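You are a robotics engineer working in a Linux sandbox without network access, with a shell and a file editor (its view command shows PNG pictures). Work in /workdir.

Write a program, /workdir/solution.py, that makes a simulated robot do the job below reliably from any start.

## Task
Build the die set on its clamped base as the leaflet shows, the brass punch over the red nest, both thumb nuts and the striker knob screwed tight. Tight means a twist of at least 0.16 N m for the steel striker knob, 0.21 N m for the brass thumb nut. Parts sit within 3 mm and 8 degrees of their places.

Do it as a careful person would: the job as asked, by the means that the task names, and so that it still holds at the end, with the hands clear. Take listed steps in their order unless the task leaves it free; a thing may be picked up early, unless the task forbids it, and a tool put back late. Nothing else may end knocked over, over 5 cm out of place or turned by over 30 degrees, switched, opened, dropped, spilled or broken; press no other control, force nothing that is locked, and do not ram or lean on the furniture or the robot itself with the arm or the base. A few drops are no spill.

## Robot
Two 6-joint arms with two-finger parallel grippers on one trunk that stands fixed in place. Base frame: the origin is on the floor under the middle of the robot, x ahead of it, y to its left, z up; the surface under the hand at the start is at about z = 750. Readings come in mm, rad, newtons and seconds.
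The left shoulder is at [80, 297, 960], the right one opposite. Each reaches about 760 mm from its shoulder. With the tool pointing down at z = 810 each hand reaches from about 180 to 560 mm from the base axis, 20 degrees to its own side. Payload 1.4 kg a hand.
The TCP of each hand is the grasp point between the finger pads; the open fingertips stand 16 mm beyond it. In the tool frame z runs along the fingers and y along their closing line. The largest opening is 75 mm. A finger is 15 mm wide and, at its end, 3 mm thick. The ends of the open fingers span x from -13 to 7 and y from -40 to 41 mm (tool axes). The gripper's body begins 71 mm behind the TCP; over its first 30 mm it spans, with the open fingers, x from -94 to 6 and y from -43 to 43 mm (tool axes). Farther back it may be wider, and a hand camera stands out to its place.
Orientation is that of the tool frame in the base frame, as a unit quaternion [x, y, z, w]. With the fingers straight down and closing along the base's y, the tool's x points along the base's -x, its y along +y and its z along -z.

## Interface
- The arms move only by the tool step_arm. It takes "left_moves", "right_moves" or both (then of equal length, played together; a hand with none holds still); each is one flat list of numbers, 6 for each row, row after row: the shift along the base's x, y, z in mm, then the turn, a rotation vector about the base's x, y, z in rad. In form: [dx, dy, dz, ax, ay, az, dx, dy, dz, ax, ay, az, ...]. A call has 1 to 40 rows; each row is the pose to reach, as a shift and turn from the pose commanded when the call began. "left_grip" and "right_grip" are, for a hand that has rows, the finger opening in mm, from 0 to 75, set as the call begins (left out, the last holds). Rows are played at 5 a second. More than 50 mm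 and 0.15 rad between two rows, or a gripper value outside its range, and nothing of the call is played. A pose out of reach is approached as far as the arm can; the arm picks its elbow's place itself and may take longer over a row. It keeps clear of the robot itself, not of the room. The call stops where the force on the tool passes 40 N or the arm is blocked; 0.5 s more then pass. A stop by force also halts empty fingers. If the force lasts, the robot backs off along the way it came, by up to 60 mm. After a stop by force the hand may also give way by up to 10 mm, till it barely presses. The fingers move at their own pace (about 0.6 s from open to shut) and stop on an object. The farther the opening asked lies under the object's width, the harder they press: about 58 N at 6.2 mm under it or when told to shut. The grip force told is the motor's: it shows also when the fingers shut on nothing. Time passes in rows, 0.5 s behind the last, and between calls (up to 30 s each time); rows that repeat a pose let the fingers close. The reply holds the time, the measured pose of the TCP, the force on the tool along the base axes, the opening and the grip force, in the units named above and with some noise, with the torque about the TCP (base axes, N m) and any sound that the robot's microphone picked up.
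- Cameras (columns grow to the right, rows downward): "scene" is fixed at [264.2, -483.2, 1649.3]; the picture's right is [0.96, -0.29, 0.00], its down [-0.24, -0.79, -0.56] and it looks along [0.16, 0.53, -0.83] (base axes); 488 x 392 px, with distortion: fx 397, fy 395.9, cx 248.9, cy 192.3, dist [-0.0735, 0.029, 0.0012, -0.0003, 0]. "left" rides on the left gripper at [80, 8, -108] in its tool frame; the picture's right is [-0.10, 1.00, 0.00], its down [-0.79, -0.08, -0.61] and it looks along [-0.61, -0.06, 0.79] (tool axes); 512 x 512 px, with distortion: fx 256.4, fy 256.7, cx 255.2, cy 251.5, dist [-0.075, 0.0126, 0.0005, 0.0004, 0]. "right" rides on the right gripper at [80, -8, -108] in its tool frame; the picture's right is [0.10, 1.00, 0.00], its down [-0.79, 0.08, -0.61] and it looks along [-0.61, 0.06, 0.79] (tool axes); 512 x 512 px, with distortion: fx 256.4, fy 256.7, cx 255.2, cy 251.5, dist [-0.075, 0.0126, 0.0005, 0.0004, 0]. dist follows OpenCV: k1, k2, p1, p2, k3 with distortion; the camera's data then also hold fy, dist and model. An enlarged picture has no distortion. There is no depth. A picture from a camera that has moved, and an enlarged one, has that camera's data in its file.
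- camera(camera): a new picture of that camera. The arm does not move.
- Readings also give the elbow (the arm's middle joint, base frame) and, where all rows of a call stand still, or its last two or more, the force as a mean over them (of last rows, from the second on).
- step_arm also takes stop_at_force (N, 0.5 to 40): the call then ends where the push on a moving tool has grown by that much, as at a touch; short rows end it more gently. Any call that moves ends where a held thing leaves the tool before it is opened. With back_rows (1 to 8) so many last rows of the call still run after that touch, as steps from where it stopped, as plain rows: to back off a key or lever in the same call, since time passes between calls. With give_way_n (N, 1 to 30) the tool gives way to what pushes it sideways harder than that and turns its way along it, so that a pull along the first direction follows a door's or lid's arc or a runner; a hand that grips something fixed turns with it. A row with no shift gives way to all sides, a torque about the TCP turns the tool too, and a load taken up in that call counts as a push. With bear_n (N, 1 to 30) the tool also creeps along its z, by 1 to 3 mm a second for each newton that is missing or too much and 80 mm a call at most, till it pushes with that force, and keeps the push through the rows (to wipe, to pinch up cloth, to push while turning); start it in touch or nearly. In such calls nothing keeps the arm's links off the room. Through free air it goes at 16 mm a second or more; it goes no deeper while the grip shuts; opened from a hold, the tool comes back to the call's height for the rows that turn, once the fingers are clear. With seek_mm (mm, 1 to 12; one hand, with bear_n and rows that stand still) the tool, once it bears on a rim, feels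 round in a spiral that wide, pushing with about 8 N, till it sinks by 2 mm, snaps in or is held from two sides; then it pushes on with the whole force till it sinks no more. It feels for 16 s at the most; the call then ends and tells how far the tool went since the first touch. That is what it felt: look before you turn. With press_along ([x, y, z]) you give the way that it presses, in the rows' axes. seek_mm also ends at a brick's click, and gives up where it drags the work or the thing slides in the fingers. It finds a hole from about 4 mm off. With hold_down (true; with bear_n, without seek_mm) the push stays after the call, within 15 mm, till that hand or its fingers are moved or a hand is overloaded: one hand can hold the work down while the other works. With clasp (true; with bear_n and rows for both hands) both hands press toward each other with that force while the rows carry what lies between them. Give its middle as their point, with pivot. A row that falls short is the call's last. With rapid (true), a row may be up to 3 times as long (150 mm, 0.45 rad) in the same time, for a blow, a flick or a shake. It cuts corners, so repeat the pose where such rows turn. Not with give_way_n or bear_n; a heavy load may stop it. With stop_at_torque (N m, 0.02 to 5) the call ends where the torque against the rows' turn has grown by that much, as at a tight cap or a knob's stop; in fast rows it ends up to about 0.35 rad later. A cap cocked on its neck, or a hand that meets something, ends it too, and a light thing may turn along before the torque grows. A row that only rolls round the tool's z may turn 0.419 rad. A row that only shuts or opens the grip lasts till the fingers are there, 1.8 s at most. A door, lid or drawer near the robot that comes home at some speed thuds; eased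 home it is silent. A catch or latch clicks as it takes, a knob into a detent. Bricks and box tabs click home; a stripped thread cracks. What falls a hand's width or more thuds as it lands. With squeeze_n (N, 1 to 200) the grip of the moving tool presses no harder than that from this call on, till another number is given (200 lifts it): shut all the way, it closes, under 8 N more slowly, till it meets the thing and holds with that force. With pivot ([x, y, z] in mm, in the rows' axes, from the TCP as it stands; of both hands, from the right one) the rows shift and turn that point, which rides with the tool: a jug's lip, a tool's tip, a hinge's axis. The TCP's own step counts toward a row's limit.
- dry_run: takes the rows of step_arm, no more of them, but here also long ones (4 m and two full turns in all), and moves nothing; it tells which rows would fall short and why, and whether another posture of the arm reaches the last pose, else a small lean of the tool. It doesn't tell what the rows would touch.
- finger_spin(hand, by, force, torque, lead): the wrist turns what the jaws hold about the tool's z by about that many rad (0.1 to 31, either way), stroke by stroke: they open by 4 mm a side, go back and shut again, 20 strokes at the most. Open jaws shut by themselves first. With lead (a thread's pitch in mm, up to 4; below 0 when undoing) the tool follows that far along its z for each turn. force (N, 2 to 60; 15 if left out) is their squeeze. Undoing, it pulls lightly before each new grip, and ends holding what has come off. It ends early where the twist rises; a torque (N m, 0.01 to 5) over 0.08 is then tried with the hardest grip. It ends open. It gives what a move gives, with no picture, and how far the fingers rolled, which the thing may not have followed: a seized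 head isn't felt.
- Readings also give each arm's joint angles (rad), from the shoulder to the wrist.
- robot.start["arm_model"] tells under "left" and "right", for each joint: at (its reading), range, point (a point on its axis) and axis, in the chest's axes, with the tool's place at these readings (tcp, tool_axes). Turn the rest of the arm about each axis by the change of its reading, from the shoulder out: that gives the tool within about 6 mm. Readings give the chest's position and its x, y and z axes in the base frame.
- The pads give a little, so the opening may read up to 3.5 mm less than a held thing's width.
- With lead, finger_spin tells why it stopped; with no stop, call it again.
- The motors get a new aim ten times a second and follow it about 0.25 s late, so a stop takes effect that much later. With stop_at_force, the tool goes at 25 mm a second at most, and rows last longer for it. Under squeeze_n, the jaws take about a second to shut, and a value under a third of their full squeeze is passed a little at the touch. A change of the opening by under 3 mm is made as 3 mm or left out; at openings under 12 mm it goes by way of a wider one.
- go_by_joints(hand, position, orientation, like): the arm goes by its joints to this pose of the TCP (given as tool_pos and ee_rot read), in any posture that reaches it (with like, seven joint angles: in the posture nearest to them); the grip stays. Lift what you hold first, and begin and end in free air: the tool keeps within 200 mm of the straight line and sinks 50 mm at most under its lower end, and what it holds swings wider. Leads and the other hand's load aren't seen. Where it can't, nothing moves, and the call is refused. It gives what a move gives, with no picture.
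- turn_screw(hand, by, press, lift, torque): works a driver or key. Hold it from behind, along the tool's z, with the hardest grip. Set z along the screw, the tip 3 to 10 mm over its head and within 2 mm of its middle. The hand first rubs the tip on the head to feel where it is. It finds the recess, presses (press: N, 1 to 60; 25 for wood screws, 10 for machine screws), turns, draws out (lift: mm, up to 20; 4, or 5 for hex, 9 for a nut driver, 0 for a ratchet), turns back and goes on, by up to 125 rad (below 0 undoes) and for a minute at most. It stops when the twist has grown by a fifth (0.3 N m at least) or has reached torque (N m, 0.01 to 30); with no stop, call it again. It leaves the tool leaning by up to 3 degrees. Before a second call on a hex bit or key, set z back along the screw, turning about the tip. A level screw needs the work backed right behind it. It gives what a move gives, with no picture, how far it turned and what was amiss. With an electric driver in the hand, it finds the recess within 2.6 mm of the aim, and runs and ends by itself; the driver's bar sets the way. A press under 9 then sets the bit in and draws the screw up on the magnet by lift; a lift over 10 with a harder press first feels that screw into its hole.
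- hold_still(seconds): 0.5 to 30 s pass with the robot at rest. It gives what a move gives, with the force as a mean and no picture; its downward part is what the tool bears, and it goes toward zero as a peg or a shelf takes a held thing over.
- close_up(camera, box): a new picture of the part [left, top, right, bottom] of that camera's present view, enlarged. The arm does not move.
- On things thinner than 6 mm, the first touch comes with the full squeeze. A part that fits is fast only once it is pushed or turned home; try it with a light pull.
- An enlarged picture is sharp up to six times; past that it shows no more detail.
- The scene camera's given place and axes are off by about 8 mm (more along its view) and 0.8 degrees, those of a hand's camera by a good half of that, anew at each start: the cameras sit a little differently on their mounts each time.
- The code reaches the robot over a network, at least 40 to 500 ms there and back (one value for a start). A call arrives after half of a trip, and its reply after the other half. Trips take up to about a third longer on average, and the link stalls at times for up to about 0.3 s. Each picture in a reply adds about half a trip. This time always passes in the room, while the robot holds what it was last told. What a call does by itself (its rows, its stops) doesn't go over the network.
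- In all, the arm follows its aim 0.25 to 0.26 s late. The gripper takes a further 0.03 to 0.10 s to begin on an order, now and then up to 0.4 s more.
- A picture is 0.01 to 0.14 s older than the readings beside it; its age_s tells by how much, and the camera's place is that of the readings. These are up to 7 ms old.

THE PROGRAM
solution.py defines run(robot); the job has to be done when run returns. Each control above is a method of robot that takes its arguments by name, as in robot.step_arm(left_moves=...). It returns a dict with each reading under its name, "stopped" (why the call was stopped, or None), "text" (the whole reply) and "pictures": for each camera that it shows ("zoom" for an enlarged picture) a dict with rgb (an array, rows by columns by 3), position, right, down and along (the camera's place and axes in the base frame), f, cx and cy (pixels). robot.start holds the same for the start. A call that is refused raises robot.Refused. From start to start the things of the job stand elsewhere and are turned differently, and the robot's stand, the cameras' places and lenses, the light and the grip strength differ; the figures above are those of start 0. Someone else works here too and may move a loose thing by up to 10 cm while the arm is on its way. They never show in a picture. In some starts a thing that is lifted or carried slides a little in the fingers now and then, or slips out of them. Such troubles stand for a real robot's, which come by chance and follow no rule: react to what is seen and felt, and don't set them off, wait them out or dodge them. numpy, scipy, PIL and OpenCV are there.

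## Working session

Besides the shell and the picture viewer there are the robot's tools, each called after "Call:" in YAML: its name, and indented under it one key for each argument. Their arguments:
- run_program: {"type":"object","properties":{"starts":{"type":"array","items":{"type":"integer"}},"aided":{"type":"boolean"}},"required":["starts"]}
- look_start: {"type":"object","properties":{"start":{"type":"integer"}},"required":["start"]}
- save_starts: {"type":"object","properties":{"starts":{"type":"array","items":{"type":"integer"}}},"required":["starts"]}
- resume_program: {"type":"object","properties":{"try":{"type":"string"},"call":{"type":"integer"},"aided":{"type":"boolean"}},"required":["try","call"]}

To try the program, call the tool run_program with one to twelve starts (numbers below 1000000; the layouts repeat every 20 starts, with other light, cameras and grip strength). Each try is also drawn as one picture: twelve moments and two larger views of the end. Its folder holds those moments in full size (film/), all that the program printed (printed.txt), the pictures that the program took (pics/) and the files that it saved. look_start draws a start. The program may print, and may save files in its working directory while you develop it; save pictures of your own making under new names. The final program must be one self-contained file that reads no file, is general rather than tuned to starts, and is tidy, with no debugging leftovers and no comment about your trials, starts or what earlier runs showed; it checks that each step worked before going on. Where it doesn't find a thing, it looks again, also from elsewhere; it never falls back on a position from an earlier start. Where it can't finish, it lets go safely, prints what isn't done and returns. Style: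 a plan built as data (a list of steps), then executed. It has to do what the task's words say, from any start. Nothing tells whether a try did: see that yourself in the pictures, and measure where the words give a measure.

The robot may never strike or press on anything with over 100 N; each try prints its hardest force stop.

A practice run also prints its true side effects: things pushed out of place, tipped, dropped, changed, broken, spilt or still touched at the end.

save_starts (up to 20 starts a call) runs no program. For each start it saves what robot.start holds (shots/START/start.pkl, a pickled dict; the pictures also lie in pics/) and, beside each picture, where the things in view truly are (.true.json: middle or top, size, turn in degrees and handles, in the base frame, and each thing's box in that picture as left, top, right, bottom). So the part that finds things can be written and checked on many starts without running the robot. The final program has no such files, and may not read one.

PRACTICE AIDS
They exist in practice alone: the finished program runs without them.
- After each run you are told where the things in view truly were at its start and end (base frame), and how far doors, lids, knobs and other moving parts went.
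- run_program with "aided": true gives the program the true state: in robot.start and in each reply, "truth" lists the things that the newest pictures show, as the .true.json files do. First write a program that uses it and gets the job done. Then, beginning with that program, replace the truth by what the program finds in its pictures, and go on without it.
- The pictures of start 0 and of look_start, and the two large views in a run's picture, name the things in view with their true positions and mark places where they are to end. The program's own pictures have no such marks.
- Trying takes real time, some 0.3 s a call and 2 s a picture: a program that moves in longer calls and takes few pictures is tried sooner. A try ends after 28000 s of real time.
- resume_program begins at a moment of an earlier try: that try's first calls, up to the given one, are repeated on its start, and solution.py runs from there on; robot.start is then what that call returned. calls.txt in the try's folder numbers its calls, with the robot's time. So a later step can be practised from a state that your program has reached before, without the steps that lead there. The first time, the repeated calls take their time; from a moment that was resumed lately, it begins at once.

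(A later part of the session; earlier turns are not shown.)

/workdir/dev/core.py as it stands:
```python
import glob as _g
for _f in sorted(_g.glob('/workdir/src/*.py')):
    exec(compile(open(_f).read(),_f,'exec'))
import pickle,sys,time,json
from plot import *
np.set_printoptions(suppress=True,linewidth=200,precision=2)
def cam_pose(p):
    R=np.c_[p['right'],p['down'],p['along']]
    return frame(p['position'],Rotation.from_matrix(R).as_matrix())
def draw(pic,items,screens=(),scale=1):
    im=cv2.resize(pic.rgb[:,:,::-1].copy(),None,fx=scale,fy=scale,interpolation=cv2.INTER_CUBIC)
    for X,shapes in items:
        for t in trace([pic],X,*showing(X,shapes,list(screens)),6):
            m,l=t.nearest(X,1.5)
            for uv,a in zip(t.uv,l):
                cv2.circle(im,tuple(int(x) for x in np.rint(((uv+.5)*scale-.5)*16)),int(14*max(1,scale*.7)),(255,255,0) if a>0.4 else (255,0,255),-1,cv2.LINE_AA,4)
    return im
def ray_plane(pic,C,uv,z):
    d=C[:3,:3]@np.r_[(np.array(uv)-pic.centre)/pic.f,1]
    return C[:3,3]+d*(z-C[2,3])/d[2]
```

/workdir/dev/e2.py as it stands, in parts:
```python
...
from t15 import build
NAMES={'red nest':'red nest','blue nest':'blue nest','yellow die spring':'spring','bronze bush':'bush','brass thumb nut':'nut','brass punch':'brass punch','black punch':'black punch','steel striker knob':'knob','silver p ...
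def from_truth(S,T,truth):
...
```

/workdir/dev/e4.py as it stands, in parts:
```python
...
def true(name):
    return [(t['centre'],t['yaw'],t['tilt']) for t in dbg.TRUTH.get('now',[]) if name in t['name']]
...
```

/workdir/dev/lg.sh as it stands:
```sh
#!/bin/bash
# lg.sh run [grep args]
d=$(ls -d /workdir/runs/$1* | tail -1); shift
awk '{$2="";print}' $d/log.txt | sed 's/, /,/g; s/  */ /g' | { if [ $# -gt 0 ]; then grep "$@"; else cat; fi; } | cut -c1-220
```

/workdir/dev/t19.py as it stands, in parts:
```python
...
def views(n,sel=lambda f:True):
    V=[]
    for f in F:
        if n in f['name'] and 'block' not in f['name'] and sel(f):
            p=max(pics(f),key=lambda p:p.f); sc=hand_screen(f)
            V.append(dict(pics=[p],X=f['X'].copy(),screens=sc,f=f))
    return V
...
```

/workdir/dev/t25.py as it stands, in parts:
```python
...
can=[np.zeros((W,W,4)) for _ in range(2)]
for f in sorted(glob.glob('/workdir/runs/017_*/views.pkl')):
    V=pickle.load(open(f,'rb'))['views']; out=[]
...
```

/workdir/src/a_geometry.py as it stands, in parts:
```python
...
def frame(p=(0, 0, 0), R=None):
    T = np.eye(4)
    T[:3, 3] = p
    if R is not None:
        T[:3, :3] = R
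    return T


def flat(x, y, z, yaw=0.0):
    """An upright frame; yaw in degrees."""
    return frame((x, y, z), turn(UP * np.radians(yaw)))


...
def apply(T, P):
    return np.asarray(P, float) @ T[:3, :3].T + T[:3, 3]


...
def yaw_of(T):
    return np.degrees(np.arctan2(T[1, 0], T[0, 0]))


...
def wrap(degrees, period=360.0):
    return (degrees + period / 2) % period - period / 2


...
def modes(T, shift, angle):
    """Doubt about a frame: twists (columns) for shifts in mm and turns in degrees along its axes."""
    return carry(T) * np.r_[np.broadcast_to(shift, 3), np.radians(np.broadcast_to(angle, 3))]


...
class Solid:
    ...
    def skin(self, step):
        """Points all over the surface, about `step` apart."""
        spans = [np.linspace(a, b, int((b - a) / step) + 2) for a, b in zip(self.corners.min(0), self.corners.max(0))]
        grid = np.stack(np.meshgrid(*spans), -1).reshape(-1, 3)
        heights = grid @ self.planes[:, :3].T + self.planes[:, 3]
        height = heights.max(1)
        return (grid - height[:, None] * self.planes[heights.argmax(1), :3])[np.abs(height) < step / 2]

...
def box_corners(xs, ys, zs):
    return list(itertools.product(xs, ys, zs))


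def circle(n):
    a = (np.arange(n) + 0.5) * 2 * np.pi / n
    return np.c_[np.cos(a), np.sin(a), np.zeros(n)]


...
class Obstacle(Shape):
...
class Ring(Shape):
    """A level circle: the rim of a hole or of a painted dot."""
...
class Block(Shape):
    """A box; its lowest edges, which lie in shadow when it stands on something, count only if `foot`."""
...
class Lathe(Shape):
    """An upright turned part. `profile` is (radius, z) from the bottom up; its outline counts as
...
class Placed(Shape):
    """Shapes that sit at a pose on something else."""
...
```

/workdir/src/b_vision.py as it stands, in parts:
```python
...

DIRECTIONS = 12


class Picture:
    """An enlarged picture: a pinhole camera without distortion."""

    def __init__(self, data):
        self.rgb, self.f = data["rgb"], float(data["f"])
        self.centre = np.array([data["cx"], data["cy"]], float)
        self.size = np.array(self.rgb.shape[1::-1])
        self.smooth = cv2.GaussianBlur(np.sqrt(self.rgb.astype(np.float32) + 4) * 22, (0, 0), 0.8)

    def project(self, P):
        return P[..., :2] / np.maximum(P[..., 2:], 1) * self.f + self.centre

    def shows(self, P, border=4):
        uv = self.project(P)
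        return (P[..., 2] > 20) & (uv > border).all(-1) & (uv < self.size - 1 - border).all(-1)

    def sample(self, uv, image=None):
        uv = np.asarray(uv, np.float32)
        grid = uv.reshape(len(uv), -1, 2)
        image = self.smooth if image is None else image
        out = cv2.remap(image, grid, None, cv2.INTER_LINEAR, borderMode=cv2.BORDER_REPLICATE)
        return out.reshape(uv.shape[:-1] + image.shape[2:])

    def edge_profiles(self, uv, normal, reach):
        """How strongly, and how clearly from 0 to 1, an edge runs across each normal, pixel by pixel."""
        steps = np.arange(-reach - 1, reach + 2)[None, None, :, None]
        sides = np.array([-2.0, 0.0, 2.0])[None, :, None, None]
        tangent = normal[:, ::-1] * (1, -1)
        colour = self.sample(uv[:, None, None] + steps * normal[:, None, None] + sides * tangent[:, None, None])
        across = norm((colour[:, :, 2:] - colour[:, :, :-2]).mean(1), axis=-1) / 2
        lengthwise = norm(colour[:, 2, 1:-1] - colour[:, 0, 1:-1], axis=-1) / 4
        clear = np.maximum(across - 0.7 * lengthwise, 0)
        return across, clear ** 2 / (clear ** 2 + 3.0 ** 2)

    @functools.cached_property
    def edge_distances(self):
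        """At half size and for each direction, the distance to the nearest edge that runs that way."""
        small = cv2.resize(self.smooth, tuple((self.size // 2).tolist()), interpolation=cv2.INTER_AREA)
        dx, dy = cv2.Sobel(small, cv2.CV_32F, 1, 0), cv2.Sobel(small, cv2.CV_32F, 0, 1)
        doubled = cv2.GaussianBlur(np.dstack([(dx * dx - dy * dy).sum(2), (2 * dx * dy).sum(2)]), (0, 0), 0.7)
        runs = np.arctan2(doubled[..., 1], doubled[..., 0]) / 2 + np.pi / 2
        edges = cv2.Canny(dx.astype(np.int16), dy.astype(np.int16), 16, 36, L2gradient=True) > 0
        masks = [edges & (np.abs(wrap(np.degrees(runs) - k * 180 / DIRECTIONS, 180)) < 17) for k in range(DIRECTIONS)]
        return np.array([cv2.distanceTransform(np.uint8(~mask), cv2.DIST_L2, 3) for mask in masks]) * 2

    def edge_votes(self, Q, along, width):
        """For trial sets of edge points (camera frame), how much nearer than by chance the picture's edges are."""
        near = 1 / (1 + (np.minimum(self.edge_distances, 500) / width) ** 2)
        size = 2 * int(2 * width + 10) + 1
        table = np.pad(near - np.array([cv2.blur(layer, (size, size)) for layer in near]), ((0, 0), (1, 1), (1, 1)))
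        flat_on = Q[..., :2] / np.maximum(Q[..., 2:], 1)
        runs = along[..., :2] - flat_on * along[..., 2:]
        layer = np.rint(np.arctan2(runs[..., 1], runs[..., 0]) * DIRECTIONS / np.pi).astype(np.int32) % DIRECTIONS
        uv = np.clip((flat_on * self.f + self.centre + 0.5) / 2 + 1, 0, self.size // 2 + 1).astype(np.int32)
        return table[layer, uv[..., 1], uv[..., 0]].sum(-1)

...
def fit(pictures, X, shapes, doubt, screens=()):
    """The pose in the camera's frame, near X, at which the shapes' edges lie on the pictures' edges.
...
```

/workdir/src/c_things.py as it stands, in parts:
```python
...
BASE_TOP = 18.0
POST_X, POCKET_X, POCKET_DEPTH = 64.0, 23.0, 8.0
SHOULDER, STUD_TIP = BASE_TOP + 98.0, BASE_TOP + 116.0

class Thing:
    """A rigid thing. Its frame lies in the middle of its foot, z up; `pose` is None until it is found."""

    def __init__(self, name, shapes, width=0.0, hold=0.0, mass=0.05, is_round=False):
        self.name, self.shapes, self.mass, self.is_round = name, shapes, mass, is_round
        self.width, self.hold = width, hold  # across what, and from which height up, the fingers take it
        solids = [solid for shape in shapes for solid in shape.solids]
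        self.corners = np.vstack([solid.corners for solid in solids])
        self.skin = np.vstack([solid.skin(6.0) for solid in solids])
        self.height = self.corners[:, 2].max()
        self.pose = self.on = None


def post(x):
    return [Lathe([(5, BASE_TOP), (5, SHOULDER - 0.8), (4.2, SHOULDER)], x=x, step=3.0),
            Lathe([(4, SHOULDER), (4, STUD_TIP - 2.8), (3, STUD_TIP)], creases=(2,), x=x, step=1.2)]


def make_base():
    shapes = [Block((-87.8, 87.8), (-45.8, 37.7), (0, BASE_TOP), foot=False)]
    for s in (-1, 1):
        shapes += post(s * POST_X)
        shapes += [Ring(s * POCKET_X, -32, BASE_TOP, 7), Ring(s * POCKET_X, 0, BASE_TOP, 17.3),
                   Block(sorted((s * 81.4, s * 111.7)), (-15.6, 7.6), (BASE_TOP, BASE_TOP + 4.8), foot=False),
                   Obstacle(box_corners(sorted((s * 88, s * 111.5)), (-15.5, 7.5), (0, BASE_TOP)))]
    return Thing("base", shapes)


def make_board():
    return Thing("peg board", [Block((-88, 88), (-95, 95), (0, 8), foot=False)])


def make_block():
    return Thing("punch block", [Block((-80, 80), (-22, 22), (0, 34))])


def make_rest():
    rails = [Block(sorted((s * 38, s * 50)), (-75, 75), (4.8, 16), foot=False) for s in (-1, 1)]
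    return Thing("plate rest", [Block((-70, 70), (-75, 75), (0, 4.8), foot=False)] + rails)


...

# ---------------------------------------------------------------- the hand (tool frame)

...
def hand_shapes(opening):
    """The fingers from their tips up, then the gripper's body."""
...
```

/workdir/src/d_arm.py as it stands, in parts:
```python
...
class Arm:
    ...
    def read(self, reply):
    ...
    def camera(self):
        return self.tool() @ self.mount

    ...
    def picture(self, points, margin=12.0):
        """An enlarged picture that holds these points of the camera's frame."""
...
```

View /workdir/tmp/m.png

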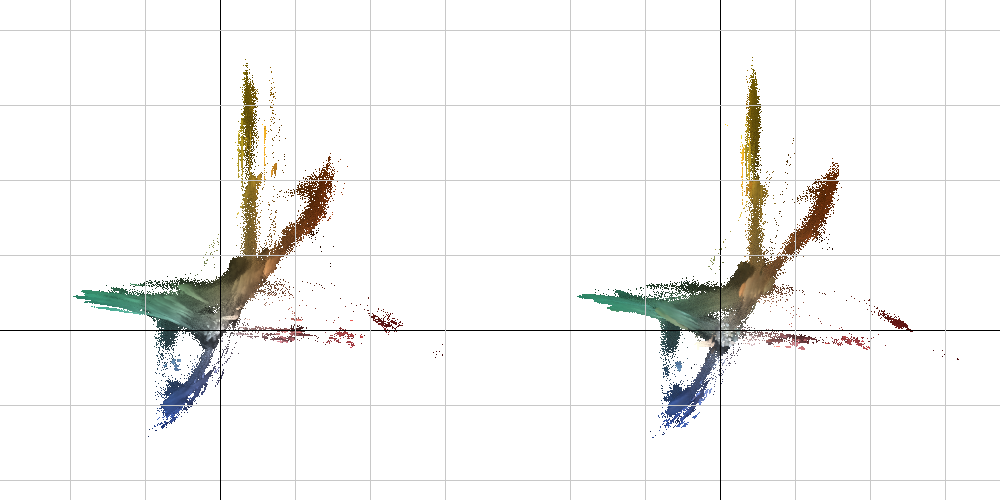

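```bash
cd /workdir && python3 - <<'EOF'
import re
p='src/b_vision.py'; s=open(p).read()
s=s.replace('''    def __init__(self, data):
        self.rgb, self.f = data["rgb"], float(data["f"])
''','''    def __init__(self, data, white=1.0):
        self.rgb, self.f, self.white = data["rgb"], float(data["f"]), white
''')
s=s.replace('''    def edge_profiles(self, uv, normal, reach):''','''    @functools.cached_property
    def chroma(self):
        """For each pixel, the logarithms of red over green and of green over blue."""
        levels = np.log(cv2.GaussianBlur(np.float32(self.rgb / self.white), (0, 0), 0.7) + 12)
        return levels[..., :2] - levels[..., 1:]

    @functools.cached_property
    def colours(self):
        """For each named colour, which pixels have it."""
        names, samples = zip(*[(name, sample) for name in COLOURS for sample in COLOURS[name]])
        nearest = np.array([((self.chroma - np.float32(sample)) ** 2).sum(2) for sample in samples]).argmin(0)
        return {name: np.float32(np.array(names) == name)[nearest] for name in COLOURS}

    def edge_profiles(self, uv, normal, reach):''')
s=s.replace('''DIRECTIONS = 12
''','''DIRECTIONS = 12
COLOURS = {"table": [(-0.22, 0.08), (-0.4, 0.14)], "green": [(-0.7, 0.2)], "grey": [(0.0, 0.0)], "wood": [(0.2, 0.3)],
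           "gold": [(0.22, 0.8), (0.65, 0.85)], "paint": [(0.4, -0.05), (1.0, -0.05), (-0.18, -0.3)]}
''')
s+='''

def colour_matches(picture, camera, patches, middle, reach, floor, yaws, cell=4.0):
    """Upright poses near `middle` at which patches, each (colour, points, weight), show their colours: best first."""
    pad = int(max(norm(points[:, :2], axis=1).max() for _, points, _ in patches) / cell) + 2
    n = 2 * int(reach / cell) + 1
    steps = (np.arange(n + 2 * pad) - n // 2 - pad) * cell
    grid = np.stack(np.meshgrid(middle[0] + steps, middle[1] + steps, [floor], indexing="ij"), -1)[:, :, 0]

    @functools.lru_cache(maxsize=None)
    def plan(colour, z):
        P = apply(inv(camera), grid + UP * z)
        return cv2.blur(picture.sample(picture.project(P), picture.colours[colour]) * picture.shows(P), (2, 2))

    scores = np.zeros((len(yaws), n, n), np.float32)
    for score, yaw in zip(scores, yaws):
        for colour, points, weight in patches:
            total = np.zeros_like(score)
            for x, y, z in np.rint(apply(flat(0, 0, 0, yaw), points) / (cell, cell, 8) + (pad, pad, 0)).astype(int):
                total += plan(colour, 8 * z)[x:x + n, y:y + n]
            score += total * (weight / len(points))
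    scores /= sum(max(weight, 0) for _, _, weight in patches)
    for _ in range(3):
        k, i, j = np.unravel_index(scores.argmax(), scores.shape)
        yield scores[k, i, j], flat(*grid[i + pad, j + pad], yaws[k])
        scores[np.abs(wrap(np.array(yaws) - yaws[k])) < 35, max(0, i - 6):i + 7, max(0, j - 6):j + 7] = 0
'''
open(p,'w').write(s)

p='src/c_things.py'; s=open(p).read()
a=s.index('class Thing:'); b=s.index('# ---------------------------------------------------------------- the hand')
s=s[:a]+'''class Thing:
    """A rigid thing. Its frame lies in the middle of its foot, z up; `pose` is None until it is found."""

    def __init__(self, name, colour, shapes, width=0.0, hold=0.0, mass=0.05, is_round=False):
        self.name, self.colour, self.shapes, self.mass, self.is_round = name, colour, shapes, mass, is_round
        self.width, self.hold = width, hold  # across what, and from which height up, the fingers take it
        self.solids = [solid for shape in shapes for solid in shape.solids]
        self.corners = np.vstack([solid.corners for solid in self.solids])
        self.skin = np.vstack([solid.skin(6.0) for solid in self.solids])
        self.height = self.corners[:, 2].max()
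        self.pose = self.on = None
        self.dots = []

    def core(self):
        """Points inside the thing, which show its colour from any side."""
        if self.is_round:
            return np.vstack([circle(3) * 0.25 * self.width + UP * (self.hold + s * (self.height - self.hold)) for s in (0.3, 0.9)])
        x, y, z = self.solids[0].corners.max(0)
        return np.array(box_corners(np.linspace(8 - x, x - 8, 7), np.linspace(8 - y, y - 8, int(y / 16) + 1), [z]))

    def halo(self):
        """Points just beside the thing."""
        x, y, z = self.solids[0].corners.max(0)
        out = circle(20) / np.abs(circle(20)).max(1, keepdims=True) * (x + 9, y + 9, 0)
        return np.vstack([out[::2], out[1::2] + UP * z])


def post(x):
    return [Lathe([(5, BASE_TOP), (5, SHOULDER - 0.8), (4.2, SHOULDER)], x=x, step=3.0),
            Lathe([(4, SHOULDER), (4, STUD_TIP - 2.8), (3, STUD_TIP)], creases=(2,), x=x, step=1.2)]


def make_base():
    shapes = [Block((-87.8, 87.8), (-45.8, 37.7), (0, BASE_TOP), foot=False)]
    for s in (-1, 1):
        shapes += post(s * POST_X)
        shapes += [Ring(s * POCKET_X, -32, BASE_TOP, 7), Ring(s * POCKET_X, 0, BASE_TOP, 17.3),
                   Block(sorted((s * 81.4, s * 111.7)), (-15.6, 7.6), (BASE_TOP, BASE_TOP + 4.8), foot=False),
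                   Obstacle(box_corners(sorted((s * 88, s * 111.5)), (-15.5, 7.5), (0, BASE_TOP)))]
    base = Thing("base", "grey", shapes)
    base.dots = [circle(3) * 2 + (s * POCKET_X, -32, BASE_TOP) for s in (-1, 1)]
    return base


def make_rest():
    rails = [Block(sorted((s * 38, s * 50)), (-75, 75), (4.8, 16), foot=False) for s in (-1, 1)]
    return Thing("plate rest", "wood", [Block((-70, 70), (-75, 75), (0, 4.8), foot=False)] + rails)


def make_nest(name):
    shapes = [Lathe([(15, 0), (16, 1), (16, 24)], creases=(2,)), Ring(0, 0, 24, 12.5)]
    return Thing(name, "paint", shapes, width=32, hold=11.0, is_round=True)


def make_spring(name):
    shapes = [Lathe([(10.7, 0), (10.7, 60)], creases=(1,)), Ring(0, 0, 60, 5.5)]
    return Thing(name, "gold", shapes, width=22, hold=42.0, is_round=True)


def make_bush(name):
    profile = [(12, 0), (12, 8), (9, 8), (9, 28.6), (7.8, 30.1)]
    shapes = [Lathe(profile, creases=(1, 3, 4), step=1.5), Ring(0, 0, 30.1, 5.15)]
    return Thing(name, "gold", shapes, width=18, hold=13.0, is_round=True)


def make_nut(name):
    shapes = [Lathe([(8, 0), (8, 4.5), (14.6, 4.5), (14.6, 15)], creases=(3,), step=1.5), Ring(0, 0, 15, 4.15)]
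    return Thing(name, "gold", shapes, width=30, hold=3.0, is_round=True)


def make_punch(name, colour):
    shapes = [Lathe([(4.5, 0), (6, 1.5), (6, 28), (9.5, 28), (9.5, 37.4), (8.9, 38)], creases=(5,), step=1.5)]
    return Thing(name, colour, shapes, width=19, hold=29.5, is_round=True)


def make_knob(name):
    profile = [(4, 0), (4, 8), (13.7, 8), (13.7, 22.4), (12, 25.4), (6, 26.7), (1, 27)]
    return Thing(name, "grey", [Lathe(profile, creases=(3,), step=1.5)], width=28, hold=10.5, is_round=True)


def make_plate(name, colour, width, thickness, holes):
    shapes = [Block((-82, 82), (-width / 2, width / 2), (0, thickness), step=3.0)]
    shapes += [Ring(x, 0, thickness, r) for x, r in holes]
    return Thing(name, colour, shapes, width=width, hold=-2.0, mass=0.5)


def make_holders():
    """The base and the three holders, each with the parts that its pegs, holes or rails are made for."""
    board = Thing("peg board", "wood", [Block((-88, 88), (-95, 95), (0, 8), foot=False)])
    block = Thing("punch block", "wood", [Block((-80, 80), (-22, 22), (0, 34))])
    silver = make_plate("silver plate", "grey", 40, 12, [(-64, 9.33), (64, 9.33), (-23, 6.34), (23, 6.34)])
    green = make_plate("green plate", "green", 34, 10, [(-64, 5.43), (64, 5.43), (0, 4.29)])
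    return {
        make_base(): {},
        board: {make_nest("red nest"): frame((56, -60, 9)), make_nest("blue nest"): frame((-56, -60, 9)),
                make_spring("first spring"): frame((0, 64, 9)), make_spring("second spring"): frame((-58, 64, 9)),
                make_bush("first bush"): frame((58, 2, 9)), make_bush("second bush"): frame((58, 62, 9)),
                make_nut("first nut"): frame((-58, 2, 9)), make_nut("second nut"): frame((0, 2, 9))},
        block: {make_punch("brass punch", "gold"): frame((55, 0, 6)), make_knob("knob"): frame((0, 0, 26)),
                make_punch("black punch", "grey"): frame((-55, 0, 6))},
        make_rest(): {silver: frame((0, -45, 16)), green: frame((0, 40, 16))},
    }


def patches_of(thing, load):
    """The colours that a thing shows, with its load, and those that it doesn't show beside it."""
    parts = [(part.colour, apply(seat, part.core()), 1.0) for part, seat in load.items()]
    parts += [("paint", dot, 1.0) for dot in thing.dots]
    own = max(1.0, len(parts) / 3)
    return parts + [(thing.colour, thing.core(), own), (thing.colour, thing.halo(), -0.7 * own), ("table", thing.halo(), 0.5 * own)]


'''+s[b:]
open(p,'w').write(s)
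EOF
cat > dev/t26.py <<'EOF'
from core import *
import glob
NM={'peg board':'wooden peg board','punch block':'steel striker knob','plate rest':'plate rest'}
tc=0;tf=0
for f in sorted(glob.glob('/workdir/runs/017_*/views.pkl')):
    D=pickle.load(open(f,'rb'))
    class R: start=D['start']
    arms={s:Arm(R,s) for s in ('left','right')}; H=make_holders()
    tr={t['name']:t for v in D['views'] for t in v['truth']}
    rows={h.name:[] for h in H}
    for v in D['views']:
        arm=arms[v['side']]; arm.q=v['q']; arm.mount=v['mount']
        w=v['pic']['rgb'][440:500,220:292].reshape(-1,3).mean(0); pic=Picture(v['pic'],w/w.mean()); C=arm.camera()
        mid=ray_plane(pic,C,(256,140),750)
        for h,load in H.items():
            t0=time.time(); m=list(colour_matches(pic,C,patches_of(h,load),mid,220,750,np.arange(0,360,10.))); tc+=time.time()-t0
            sc,P=m[0]; t=tr.get(NM.get(h.name)); c,y=(t['centre'],t['yaw']) if t else ((483,tr['steel weight']['centre'][1]%56==54 and -90 or 10,0),-90)
            ok=norm(P[:2,3]-c[:2])<70 and abs(wrap(yaw_of(P)-y))<16
            sh=0
            if sc>.3:
                t0=time.time(); X=inv(C)@P; shapes=h.shapes+[Placed(s,p.shapes) for p,s in load.items()]
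                F=fit([pic],X,shapes,np.c_[modes(X,(5,5,1),(3,3,5)),np.r_[X[:3,3]*.05,0,0,0]],[(inv(arm.mount),hand_shapes(75),.6)]); sh=F.share; tf+=time.time()-t0
            rows[h.name].append('%s%2d/%2d'%('+' if ok else '-',sc*100,sh*100))
    print(f[23:25],' | '.join(' '.join(r) for r in rows.values()))
print(tc/240,tf/240)
EOF
cd dev && python3 t26.py
```

```text
21 -70/13 +86/72 +84/69 +55/26 +87/69 +86/71 | +83/66 -24/ 0 -20/ 0 -17/ 0 -39/29 -24/ 0 | -75/49 +82/67 +77/73 -61/38 +77/73 +76/84 | -41/34 -43/24 -44/21 +74/71 -46/32 -44/27
23 +78/65 +87/74 +79/69 +54/29 +85/68 +79/66 | +89/65 +32/64 -22/ 0 -18/ 0 -28/ 0 -25/ 0 | -61/46 +74/71 +75/68 -58/35 +80/77 +76/73 | -39/12 +47/39 -45/21 +75/81 -43/19 -48/24
26 -70/19 +85/71 +79/68 +52/25 +83/63 +81/57 | +87/66 +29/ 0 -23/ 0 -21/ 0 -28/ 0 -24/ 0 | -55/27 +73/71 +67/65 +65/69 +73/65 +68/63 | -39/16 +53/40 -47/26 +73/65 -44/23 -46/21
28 -70/22 +82/72 +77/71 -49/19 +85/67 +84/67 | +84/64 -38/21 -26/ 0 -17/ 0 -40/22 -26/ 0 | -67/31 -69/30 -74/39 -61/38 -69/23 +79/73 | -38/ 4 -44/24 -44/22 +79/67 +78/74 +48/83
29 -70/16 +85/68 +83/66 +53/31 +85/62 +80/65 | +85/59 +58/57 -35/24 -22/ 0 -28/ 0 -35/17 | -71/28 +68/58 -70/24 +68/75 +79/67 +81/73 | -38/17 -43/25 -39/23 +53/76 -41/24 -43/39
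30 -71/17 +83/74 +59/76 +53/28 +90/65 +82/67 | +85/67 -33/17 -27/ 0 -17/ 0 -34/19 -23/ 0 | -54/17 +62/68 -68/28 -59/30 +77/67 +82/68 | -39/28 -39/19 -43/21 +79/64 -42/19 -48/19
31 +87/64 +87/69 +82/64 +55/27 +87/67 +84/65 | +83/60 -29/ 0 -24/ 0 -17/ 0 -28/ 0 -23/ 0 | -64/38 +75/66 +79/63 -58/36 +66/74 +67/74 | -39/19 -43/21 -47/22 +76/65 -45/17 -45/16
32 +84/68 +87/71 +84/70 +53/26 +88/69 +83/68 | +83/68 -32/15 -22/ 0 -16/ 0 -45/27 -23/ 0 | -70/40 +82/75 +77/76 -61/43 +80/71 +82/78 | -39/22 +61/38 +55/40 +80/75 +70/83 +74/86
35 -72/24 +82/81 +81/77 +87/61 +89/71 -45/23 | +85/68 +69/73 +37/75 -25/ 0 +69/62 +45/69 | -70/38 +66/74 -56/37 +77/41 +80/73 -75/35 | -36/11 -46/24 -46/23 +72/70 -45/28 -43/26
37 +88/66 +89/67 +83/66 +54/25 +87/67 +83/67 | +84/61 -23/ 0 -20/ 0 -18/ 0 -42/26 -22/ 0 | -60/32 +72/68 +72/67 -61/35 -72/38 +86/73 | -44/15 +56/35 -56/27 +80/70 +72/78 +61/77
0.10127635498841604 0.0862084150314331
```

```bash
cd /workdir/dev && python3 - <<'EOF'
from core import *
import glob
for f in sorted(glob.glob('/workdir/runs/017_*/views.pkl')):
    D=pickle.load(open(f,'rb'))
    tr={(t['name'],tuple(t['centre'])):t for v in D['views'] for t in v['truth']}
    print(f[23:25],[(t['name'],t['centre'],t['size'],t['yaw'],t['tilt']) for t in tr.values() if 'leaf' in t['name'] or 'base' in t['name']])
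print(sorted({k[0] for k in tr}))
for n in range(20):
    tr={(t['name'],tuple(t['centre'])):t for f in glob.glob(f'/workdir/shots/{n}/pics/*.true.json') for t in json.load(open(f))['things']}
    print(n,[int(t['centre'][1]) for t in tr.values() if 'weight' in t['name']],[(t['name'],t['centre'],t['size'],t['yaw'],t['tilt']) for t in tr.values() if 'leaf' in t['name'] or 'base' in t['name']])
EOF
```

```text
21 [('leaflet', [771.0, 67.0, 883.0], [420.0, 193.0, 265.0], -88.0, 0)]
23 []
26 [('leaflet', [802.0, 23.0, 883.0], [420.0, 193.0, 265.0], -88.0, 0)]
28 [('leaflet', [813.0, 29.0, 883.0], [420.0, 193.0, 265.0], -91.0, 0)]
29 [('leaflet', [776.0, 45.0, 883.0], [420.0, 193.0, 265.0], -82.0, 0)]
30 [('leaflet', [817.0, 10.0, 883.0], [420.0, 193.0, 265.0], -90.0, 0)]
31 []
32 [('leaflet', [813.0, 5.0, 883.0], [420.0, 193.0, 265.0], -90.0, 0)]
35 [('leaflet', [796.0, -109.0, 883.0], [420.0, 193.0, 265.0], -90.0, 0)]
37 [('leaflet', [814.0, 63.0, 883.0], [420.0, 193.0, 265.0], -90.0, 0)]
['black punch', 'blue nest', 'brass punch', 'brass thumb nut', 'bronze bush', 'gold collar', 'green backing plate', 'leaflet', 'plate rest', 'punch block', 'red nest', 'silver punch plate', 'steel striker knob', 'steel weight', 'wooden peg board', 'yellow die spring']
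0 [434] []
1 [490, 546] []
2 [434] []
3 [434] []
4 [434] []
5 [434] []
6 [] []
7 [490, 546] []
8 [434] []
9 [434] []
10 [434] []
11 [434] []
12 [490, 546] []
13 [434] []
14 [434] []
15 [334] []
16 [490, 546] []
17 [490, 546] []
18 [434] []
19 [434] []
```

```bash
cd /workdir && dev/lg.sh 016 | cut -c1-170; dev/lg.sh 011 -E "down|opened|lifted|closed" | cut -c1-110 | head -60
```

```text
3 closed hand -126.07 M [-0.04,0.21,-0.08] [-0.06,0.22,-0.11] F [7.5,-4.9,6.6] w 28.8 ([484.0,74.0,876.0],116.0,0)
4 !! step_arm stopped in row 7 (left hand): the torque grew by the amount asked; the commanded pose is now the measured one ['stopped in row 7 (left hand): the torque gre
6 stop hand -160.27 M [-0.09,-0.1,-0.29] [0.18,0.13,-0.18] F [-8.8,5.6,-3.6] w 28.8 ([484.0,74.0,876.0],82.0,0)
9 step hand -160.83 M [0.11,0.03,0.35] [0.07,-0.01,0.27] F [-5.6,2.5,0.7] w 28.8 ([484.0,74.0,876.0],82.0,0)
12 step hand -164.37 M [0.01,-0.01,0.38] [-0.03,-0.05,0.3] F [6.4,-5.2,2.8] w 28.8 ([484.0,74.0,876.0],79.0,0)
15 step hand -169.15 M [0.08,0.07,0.26] [0.03,-0.03,0.23] F [7.7,-4.4,2.6] w 28.7 ([484.0,74.0,876.0],78.0,0)
18 step hand -173.76 M [0.07,0.02,0.12] [0.01,-0.02,0.12] F [7.5,-3.9,3.1] w 28.3 ([484.0,74.0,876.0],78.0,0)
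21 step hand -176.63 M [0.09,0.03,0.33] [0.09,-0.05,0.27] F [6.9,-5.4,2.7] w 28.1 ([484.0,74.0,876.0],78.0,0)
24 step hand 179.91 M [0.19,-0.02,0.5] [0.06,-0.06,0.39] F [-0.9,-0.5,-0.3] w 28.0 ([484.0,74.0,876.0],76.0,0)
27 step hand 176.53 M [0.21,0.05,0.56] [0.12,0.05,0.47] F [6.5,-4.3,2.7] w 28.1 ([484.0,74.0,876.0],73.0,0)
30 step hand 173.15 M [0.12,0.0,0.62] [0.16,0.01,0.56] F [5.8,-4.8,1.9] w 28.1 ([484.0,74.0,876.0],70.0,0)
33 step hand 169.65 M [0.22,0.01,0.72] [0.22,-0.02,0.66] F [-5.4,1.9,-0.4] w 28.1 ([484.0,74.0,876.0],67.0,0)
36 step hand 166.04 M [0.19,0.04,0.87] [0.29,0.0,0.73] F [6.6,-3.8,2.9] w 28.3 ([484.0,74.0,876.0],65.0,0)
39 step hand 162.08 M [0.22,0.02,0.78] [0.03,-0.03,0.69] F [2.7,-2.4,4.8] w 28.4 ([484.0,74.0,876.0],63.0,0)
42 step hand 157.21 M [0.13,0.05,0.67] [0.1,0.07,0.6] F [7.9,-5.6,1.9] w 28.7 ([484.0,74.0,876.0],62.0,0)
45 step hand 152.75 M [0.06,-0.07,0.52] [0.09,-0.07,0.52] F [-4.8,1.9,0.4] w 28.8 ([484.0,74.0,876.0],62.0,0)
48 step hand 147.83 M [0.12,-0.1,0.36] [0.19,-0.08,0.35] F [3.7,-3.2,2.0] w 28.8 ([484.0,74.0,876.0],62.0,0)
51 step hand 142.69 M [0.05,-0.08,0.25] [0.16,0.0,0.24] F [4.1,-2.8,3.4] w 28.6 ([484.0,74.0,876.0],62.0,0)
54 step hand 138.7 M [0.09,-0.06,0.28] [0.03,-0.1,0.23] F [-8.5,3.3,0.6] w 28.1 ([484.0,74.0,876.0],62.0,0)
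57 open hand 138.49 M [0.01,0.01,-0.03] [0.04,-0.04,-0.04] F [0.6,0.0,0.2] w 40.2 ([484.0,74.0,876.0],62.0,0)
25 closed 39.6 F [4.4,0.3,3.1]
26 lifted 39.6 F [1.5,0.4,-5.5]
38 down 47 [0.69,0.26,45.02] [-0.01,0.05,0.24] F [9.9,7.2,0.1]
39 down 44 [-0.21,-0.64,42.49] [0.23,-0.21,0.28] F [-1.2,-0.3,-3.0]
43 down 21 [-1.38,-1.47,19.83] [-0.15,-0.11,0.31] F [10.9,4.9,-0.9]
44 down 18 [-0.25,-0.19,17.14] [-0.17,0.02,0.13] F [6.9,4.0,-0.6]
45 down 2.5 [-0.03,-0.46,1.1] [0.11,0.03,0.1] F [3.8,2.5,-2.5]
46 down -1 [0.91,0.29,-1.53] [0.16,0.11,-0.06] F [-1.7,-0.4,1.0]
47 down -3 [-0.32,-0.96,-1.78] [0.0,0.1,-0.02] F [-8.6,-4.6,-0.2]
50 opened 47.6 [7.4,4.3,0.9]
62 closed 17.4 F [-7.9,-4.6,1.5]
63 lifted 17.4 F [-1.3,-0.3,-3.4]
73 down 27 [0.43,-0.25,27.22] [-0.02,-0.04,-0.0] F [7.3,3.2,1.3]
74 down 24 [-0.27,0.03,22.35] [0.18,-0.01,0.02] F [1.2,0.0,0.6]
75 down 2.5 [0.6,0.31,3.82] [0.14,0.06,-0.14] F [0.2,-0.1,2.2]
76 down -1 [-1.29,-0.02,-1.77] [0.25,0.42,0.1] F [3.1,1.5,3.6]
77 down -3 [-0.25,0.57,-2.43] [0.2,0.41,0.02] F [3.8,1.0,4.2]
80 opened 27.3 [-3.0,-1.6,0.6]
93 closed 17.4 F [6.4,-2.3,5.1]
94 lifted 17.4 F [2.7,0.0,-3.3]
104 down 27 [0.64,1.6,29.46] [0.36,-0.21,0.26] F [-9.0,5.4,-0.9]
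105 down 24 [0.86,0.77,22.64] [0.16,-0.15,0.14] F [-9.7,6.1,-1.7]
106 down 2.5 [0.33,0.6,2.1] [0.09,-0.17,0.12] F [-0.9,-0.5,2.3]
107 down -1 [2.13,-0.09,-0.98] [0.1,-0.21,0.03] F [0.6,0.8,1.7]
108 down -3 [1.27,0.27,-1.99] [0.06,-0.3,0.03] F [3.9,-1.3,5.4]
111 opened 27.4 [0.3,0.1,0.6]
123 closed 33.7 F [6.4,2.1,3.3]
124 lifted 33.7 F [1.0,0.1,-5.1]
136 down 25 [-0.18,0.5,26.34] [0.02,0.15,-0.08] F [-2.5,-1.0,-3.3]
137 down 22 [-1.34,0.8,22.88] [0.34,-0.05,-0.03] F [10.2,6.1,-0.1]
141 down 7 [-0.6,0.66,7.72] [0.03,0.24,-0.19] F [9.2,5.6,-0.6]
142 down 4 [-0.82,0.14,5.76] [0.19,0.1,0.18] F [8.5,4.2,-1.5]
143 down 2.5 [0.28,1.12,2.5] [0.26,0.05,-0.2] F [4.0,2.8,-1.0]
144 down -1 [-1.21,0.29,0.15] [0.26,0.11,0.02] F [-0.9,-0.2,0.0]
145 down -3 [-0.76,1.01,-0.75] [0.17,0.38,-0.07] F [3.4,2.8,2.9]
148 opened 41.9 [-4.7,-1.4,-0.7]
161 closed 28.6 F [5.4,-0.2,2.2]
162 lifted 28.6 F [1.5,0.0,-3.0]
171 down 15 [-0.55,-1.08,15.31] [-0.09,0.18,-0.26] F [-4.5,2.4,-0.5]
172 down 12 [-0.67,-1.6,13.79] [-0.37,-0.03,-0.14] F [-8.7,4.6,2.7]
```

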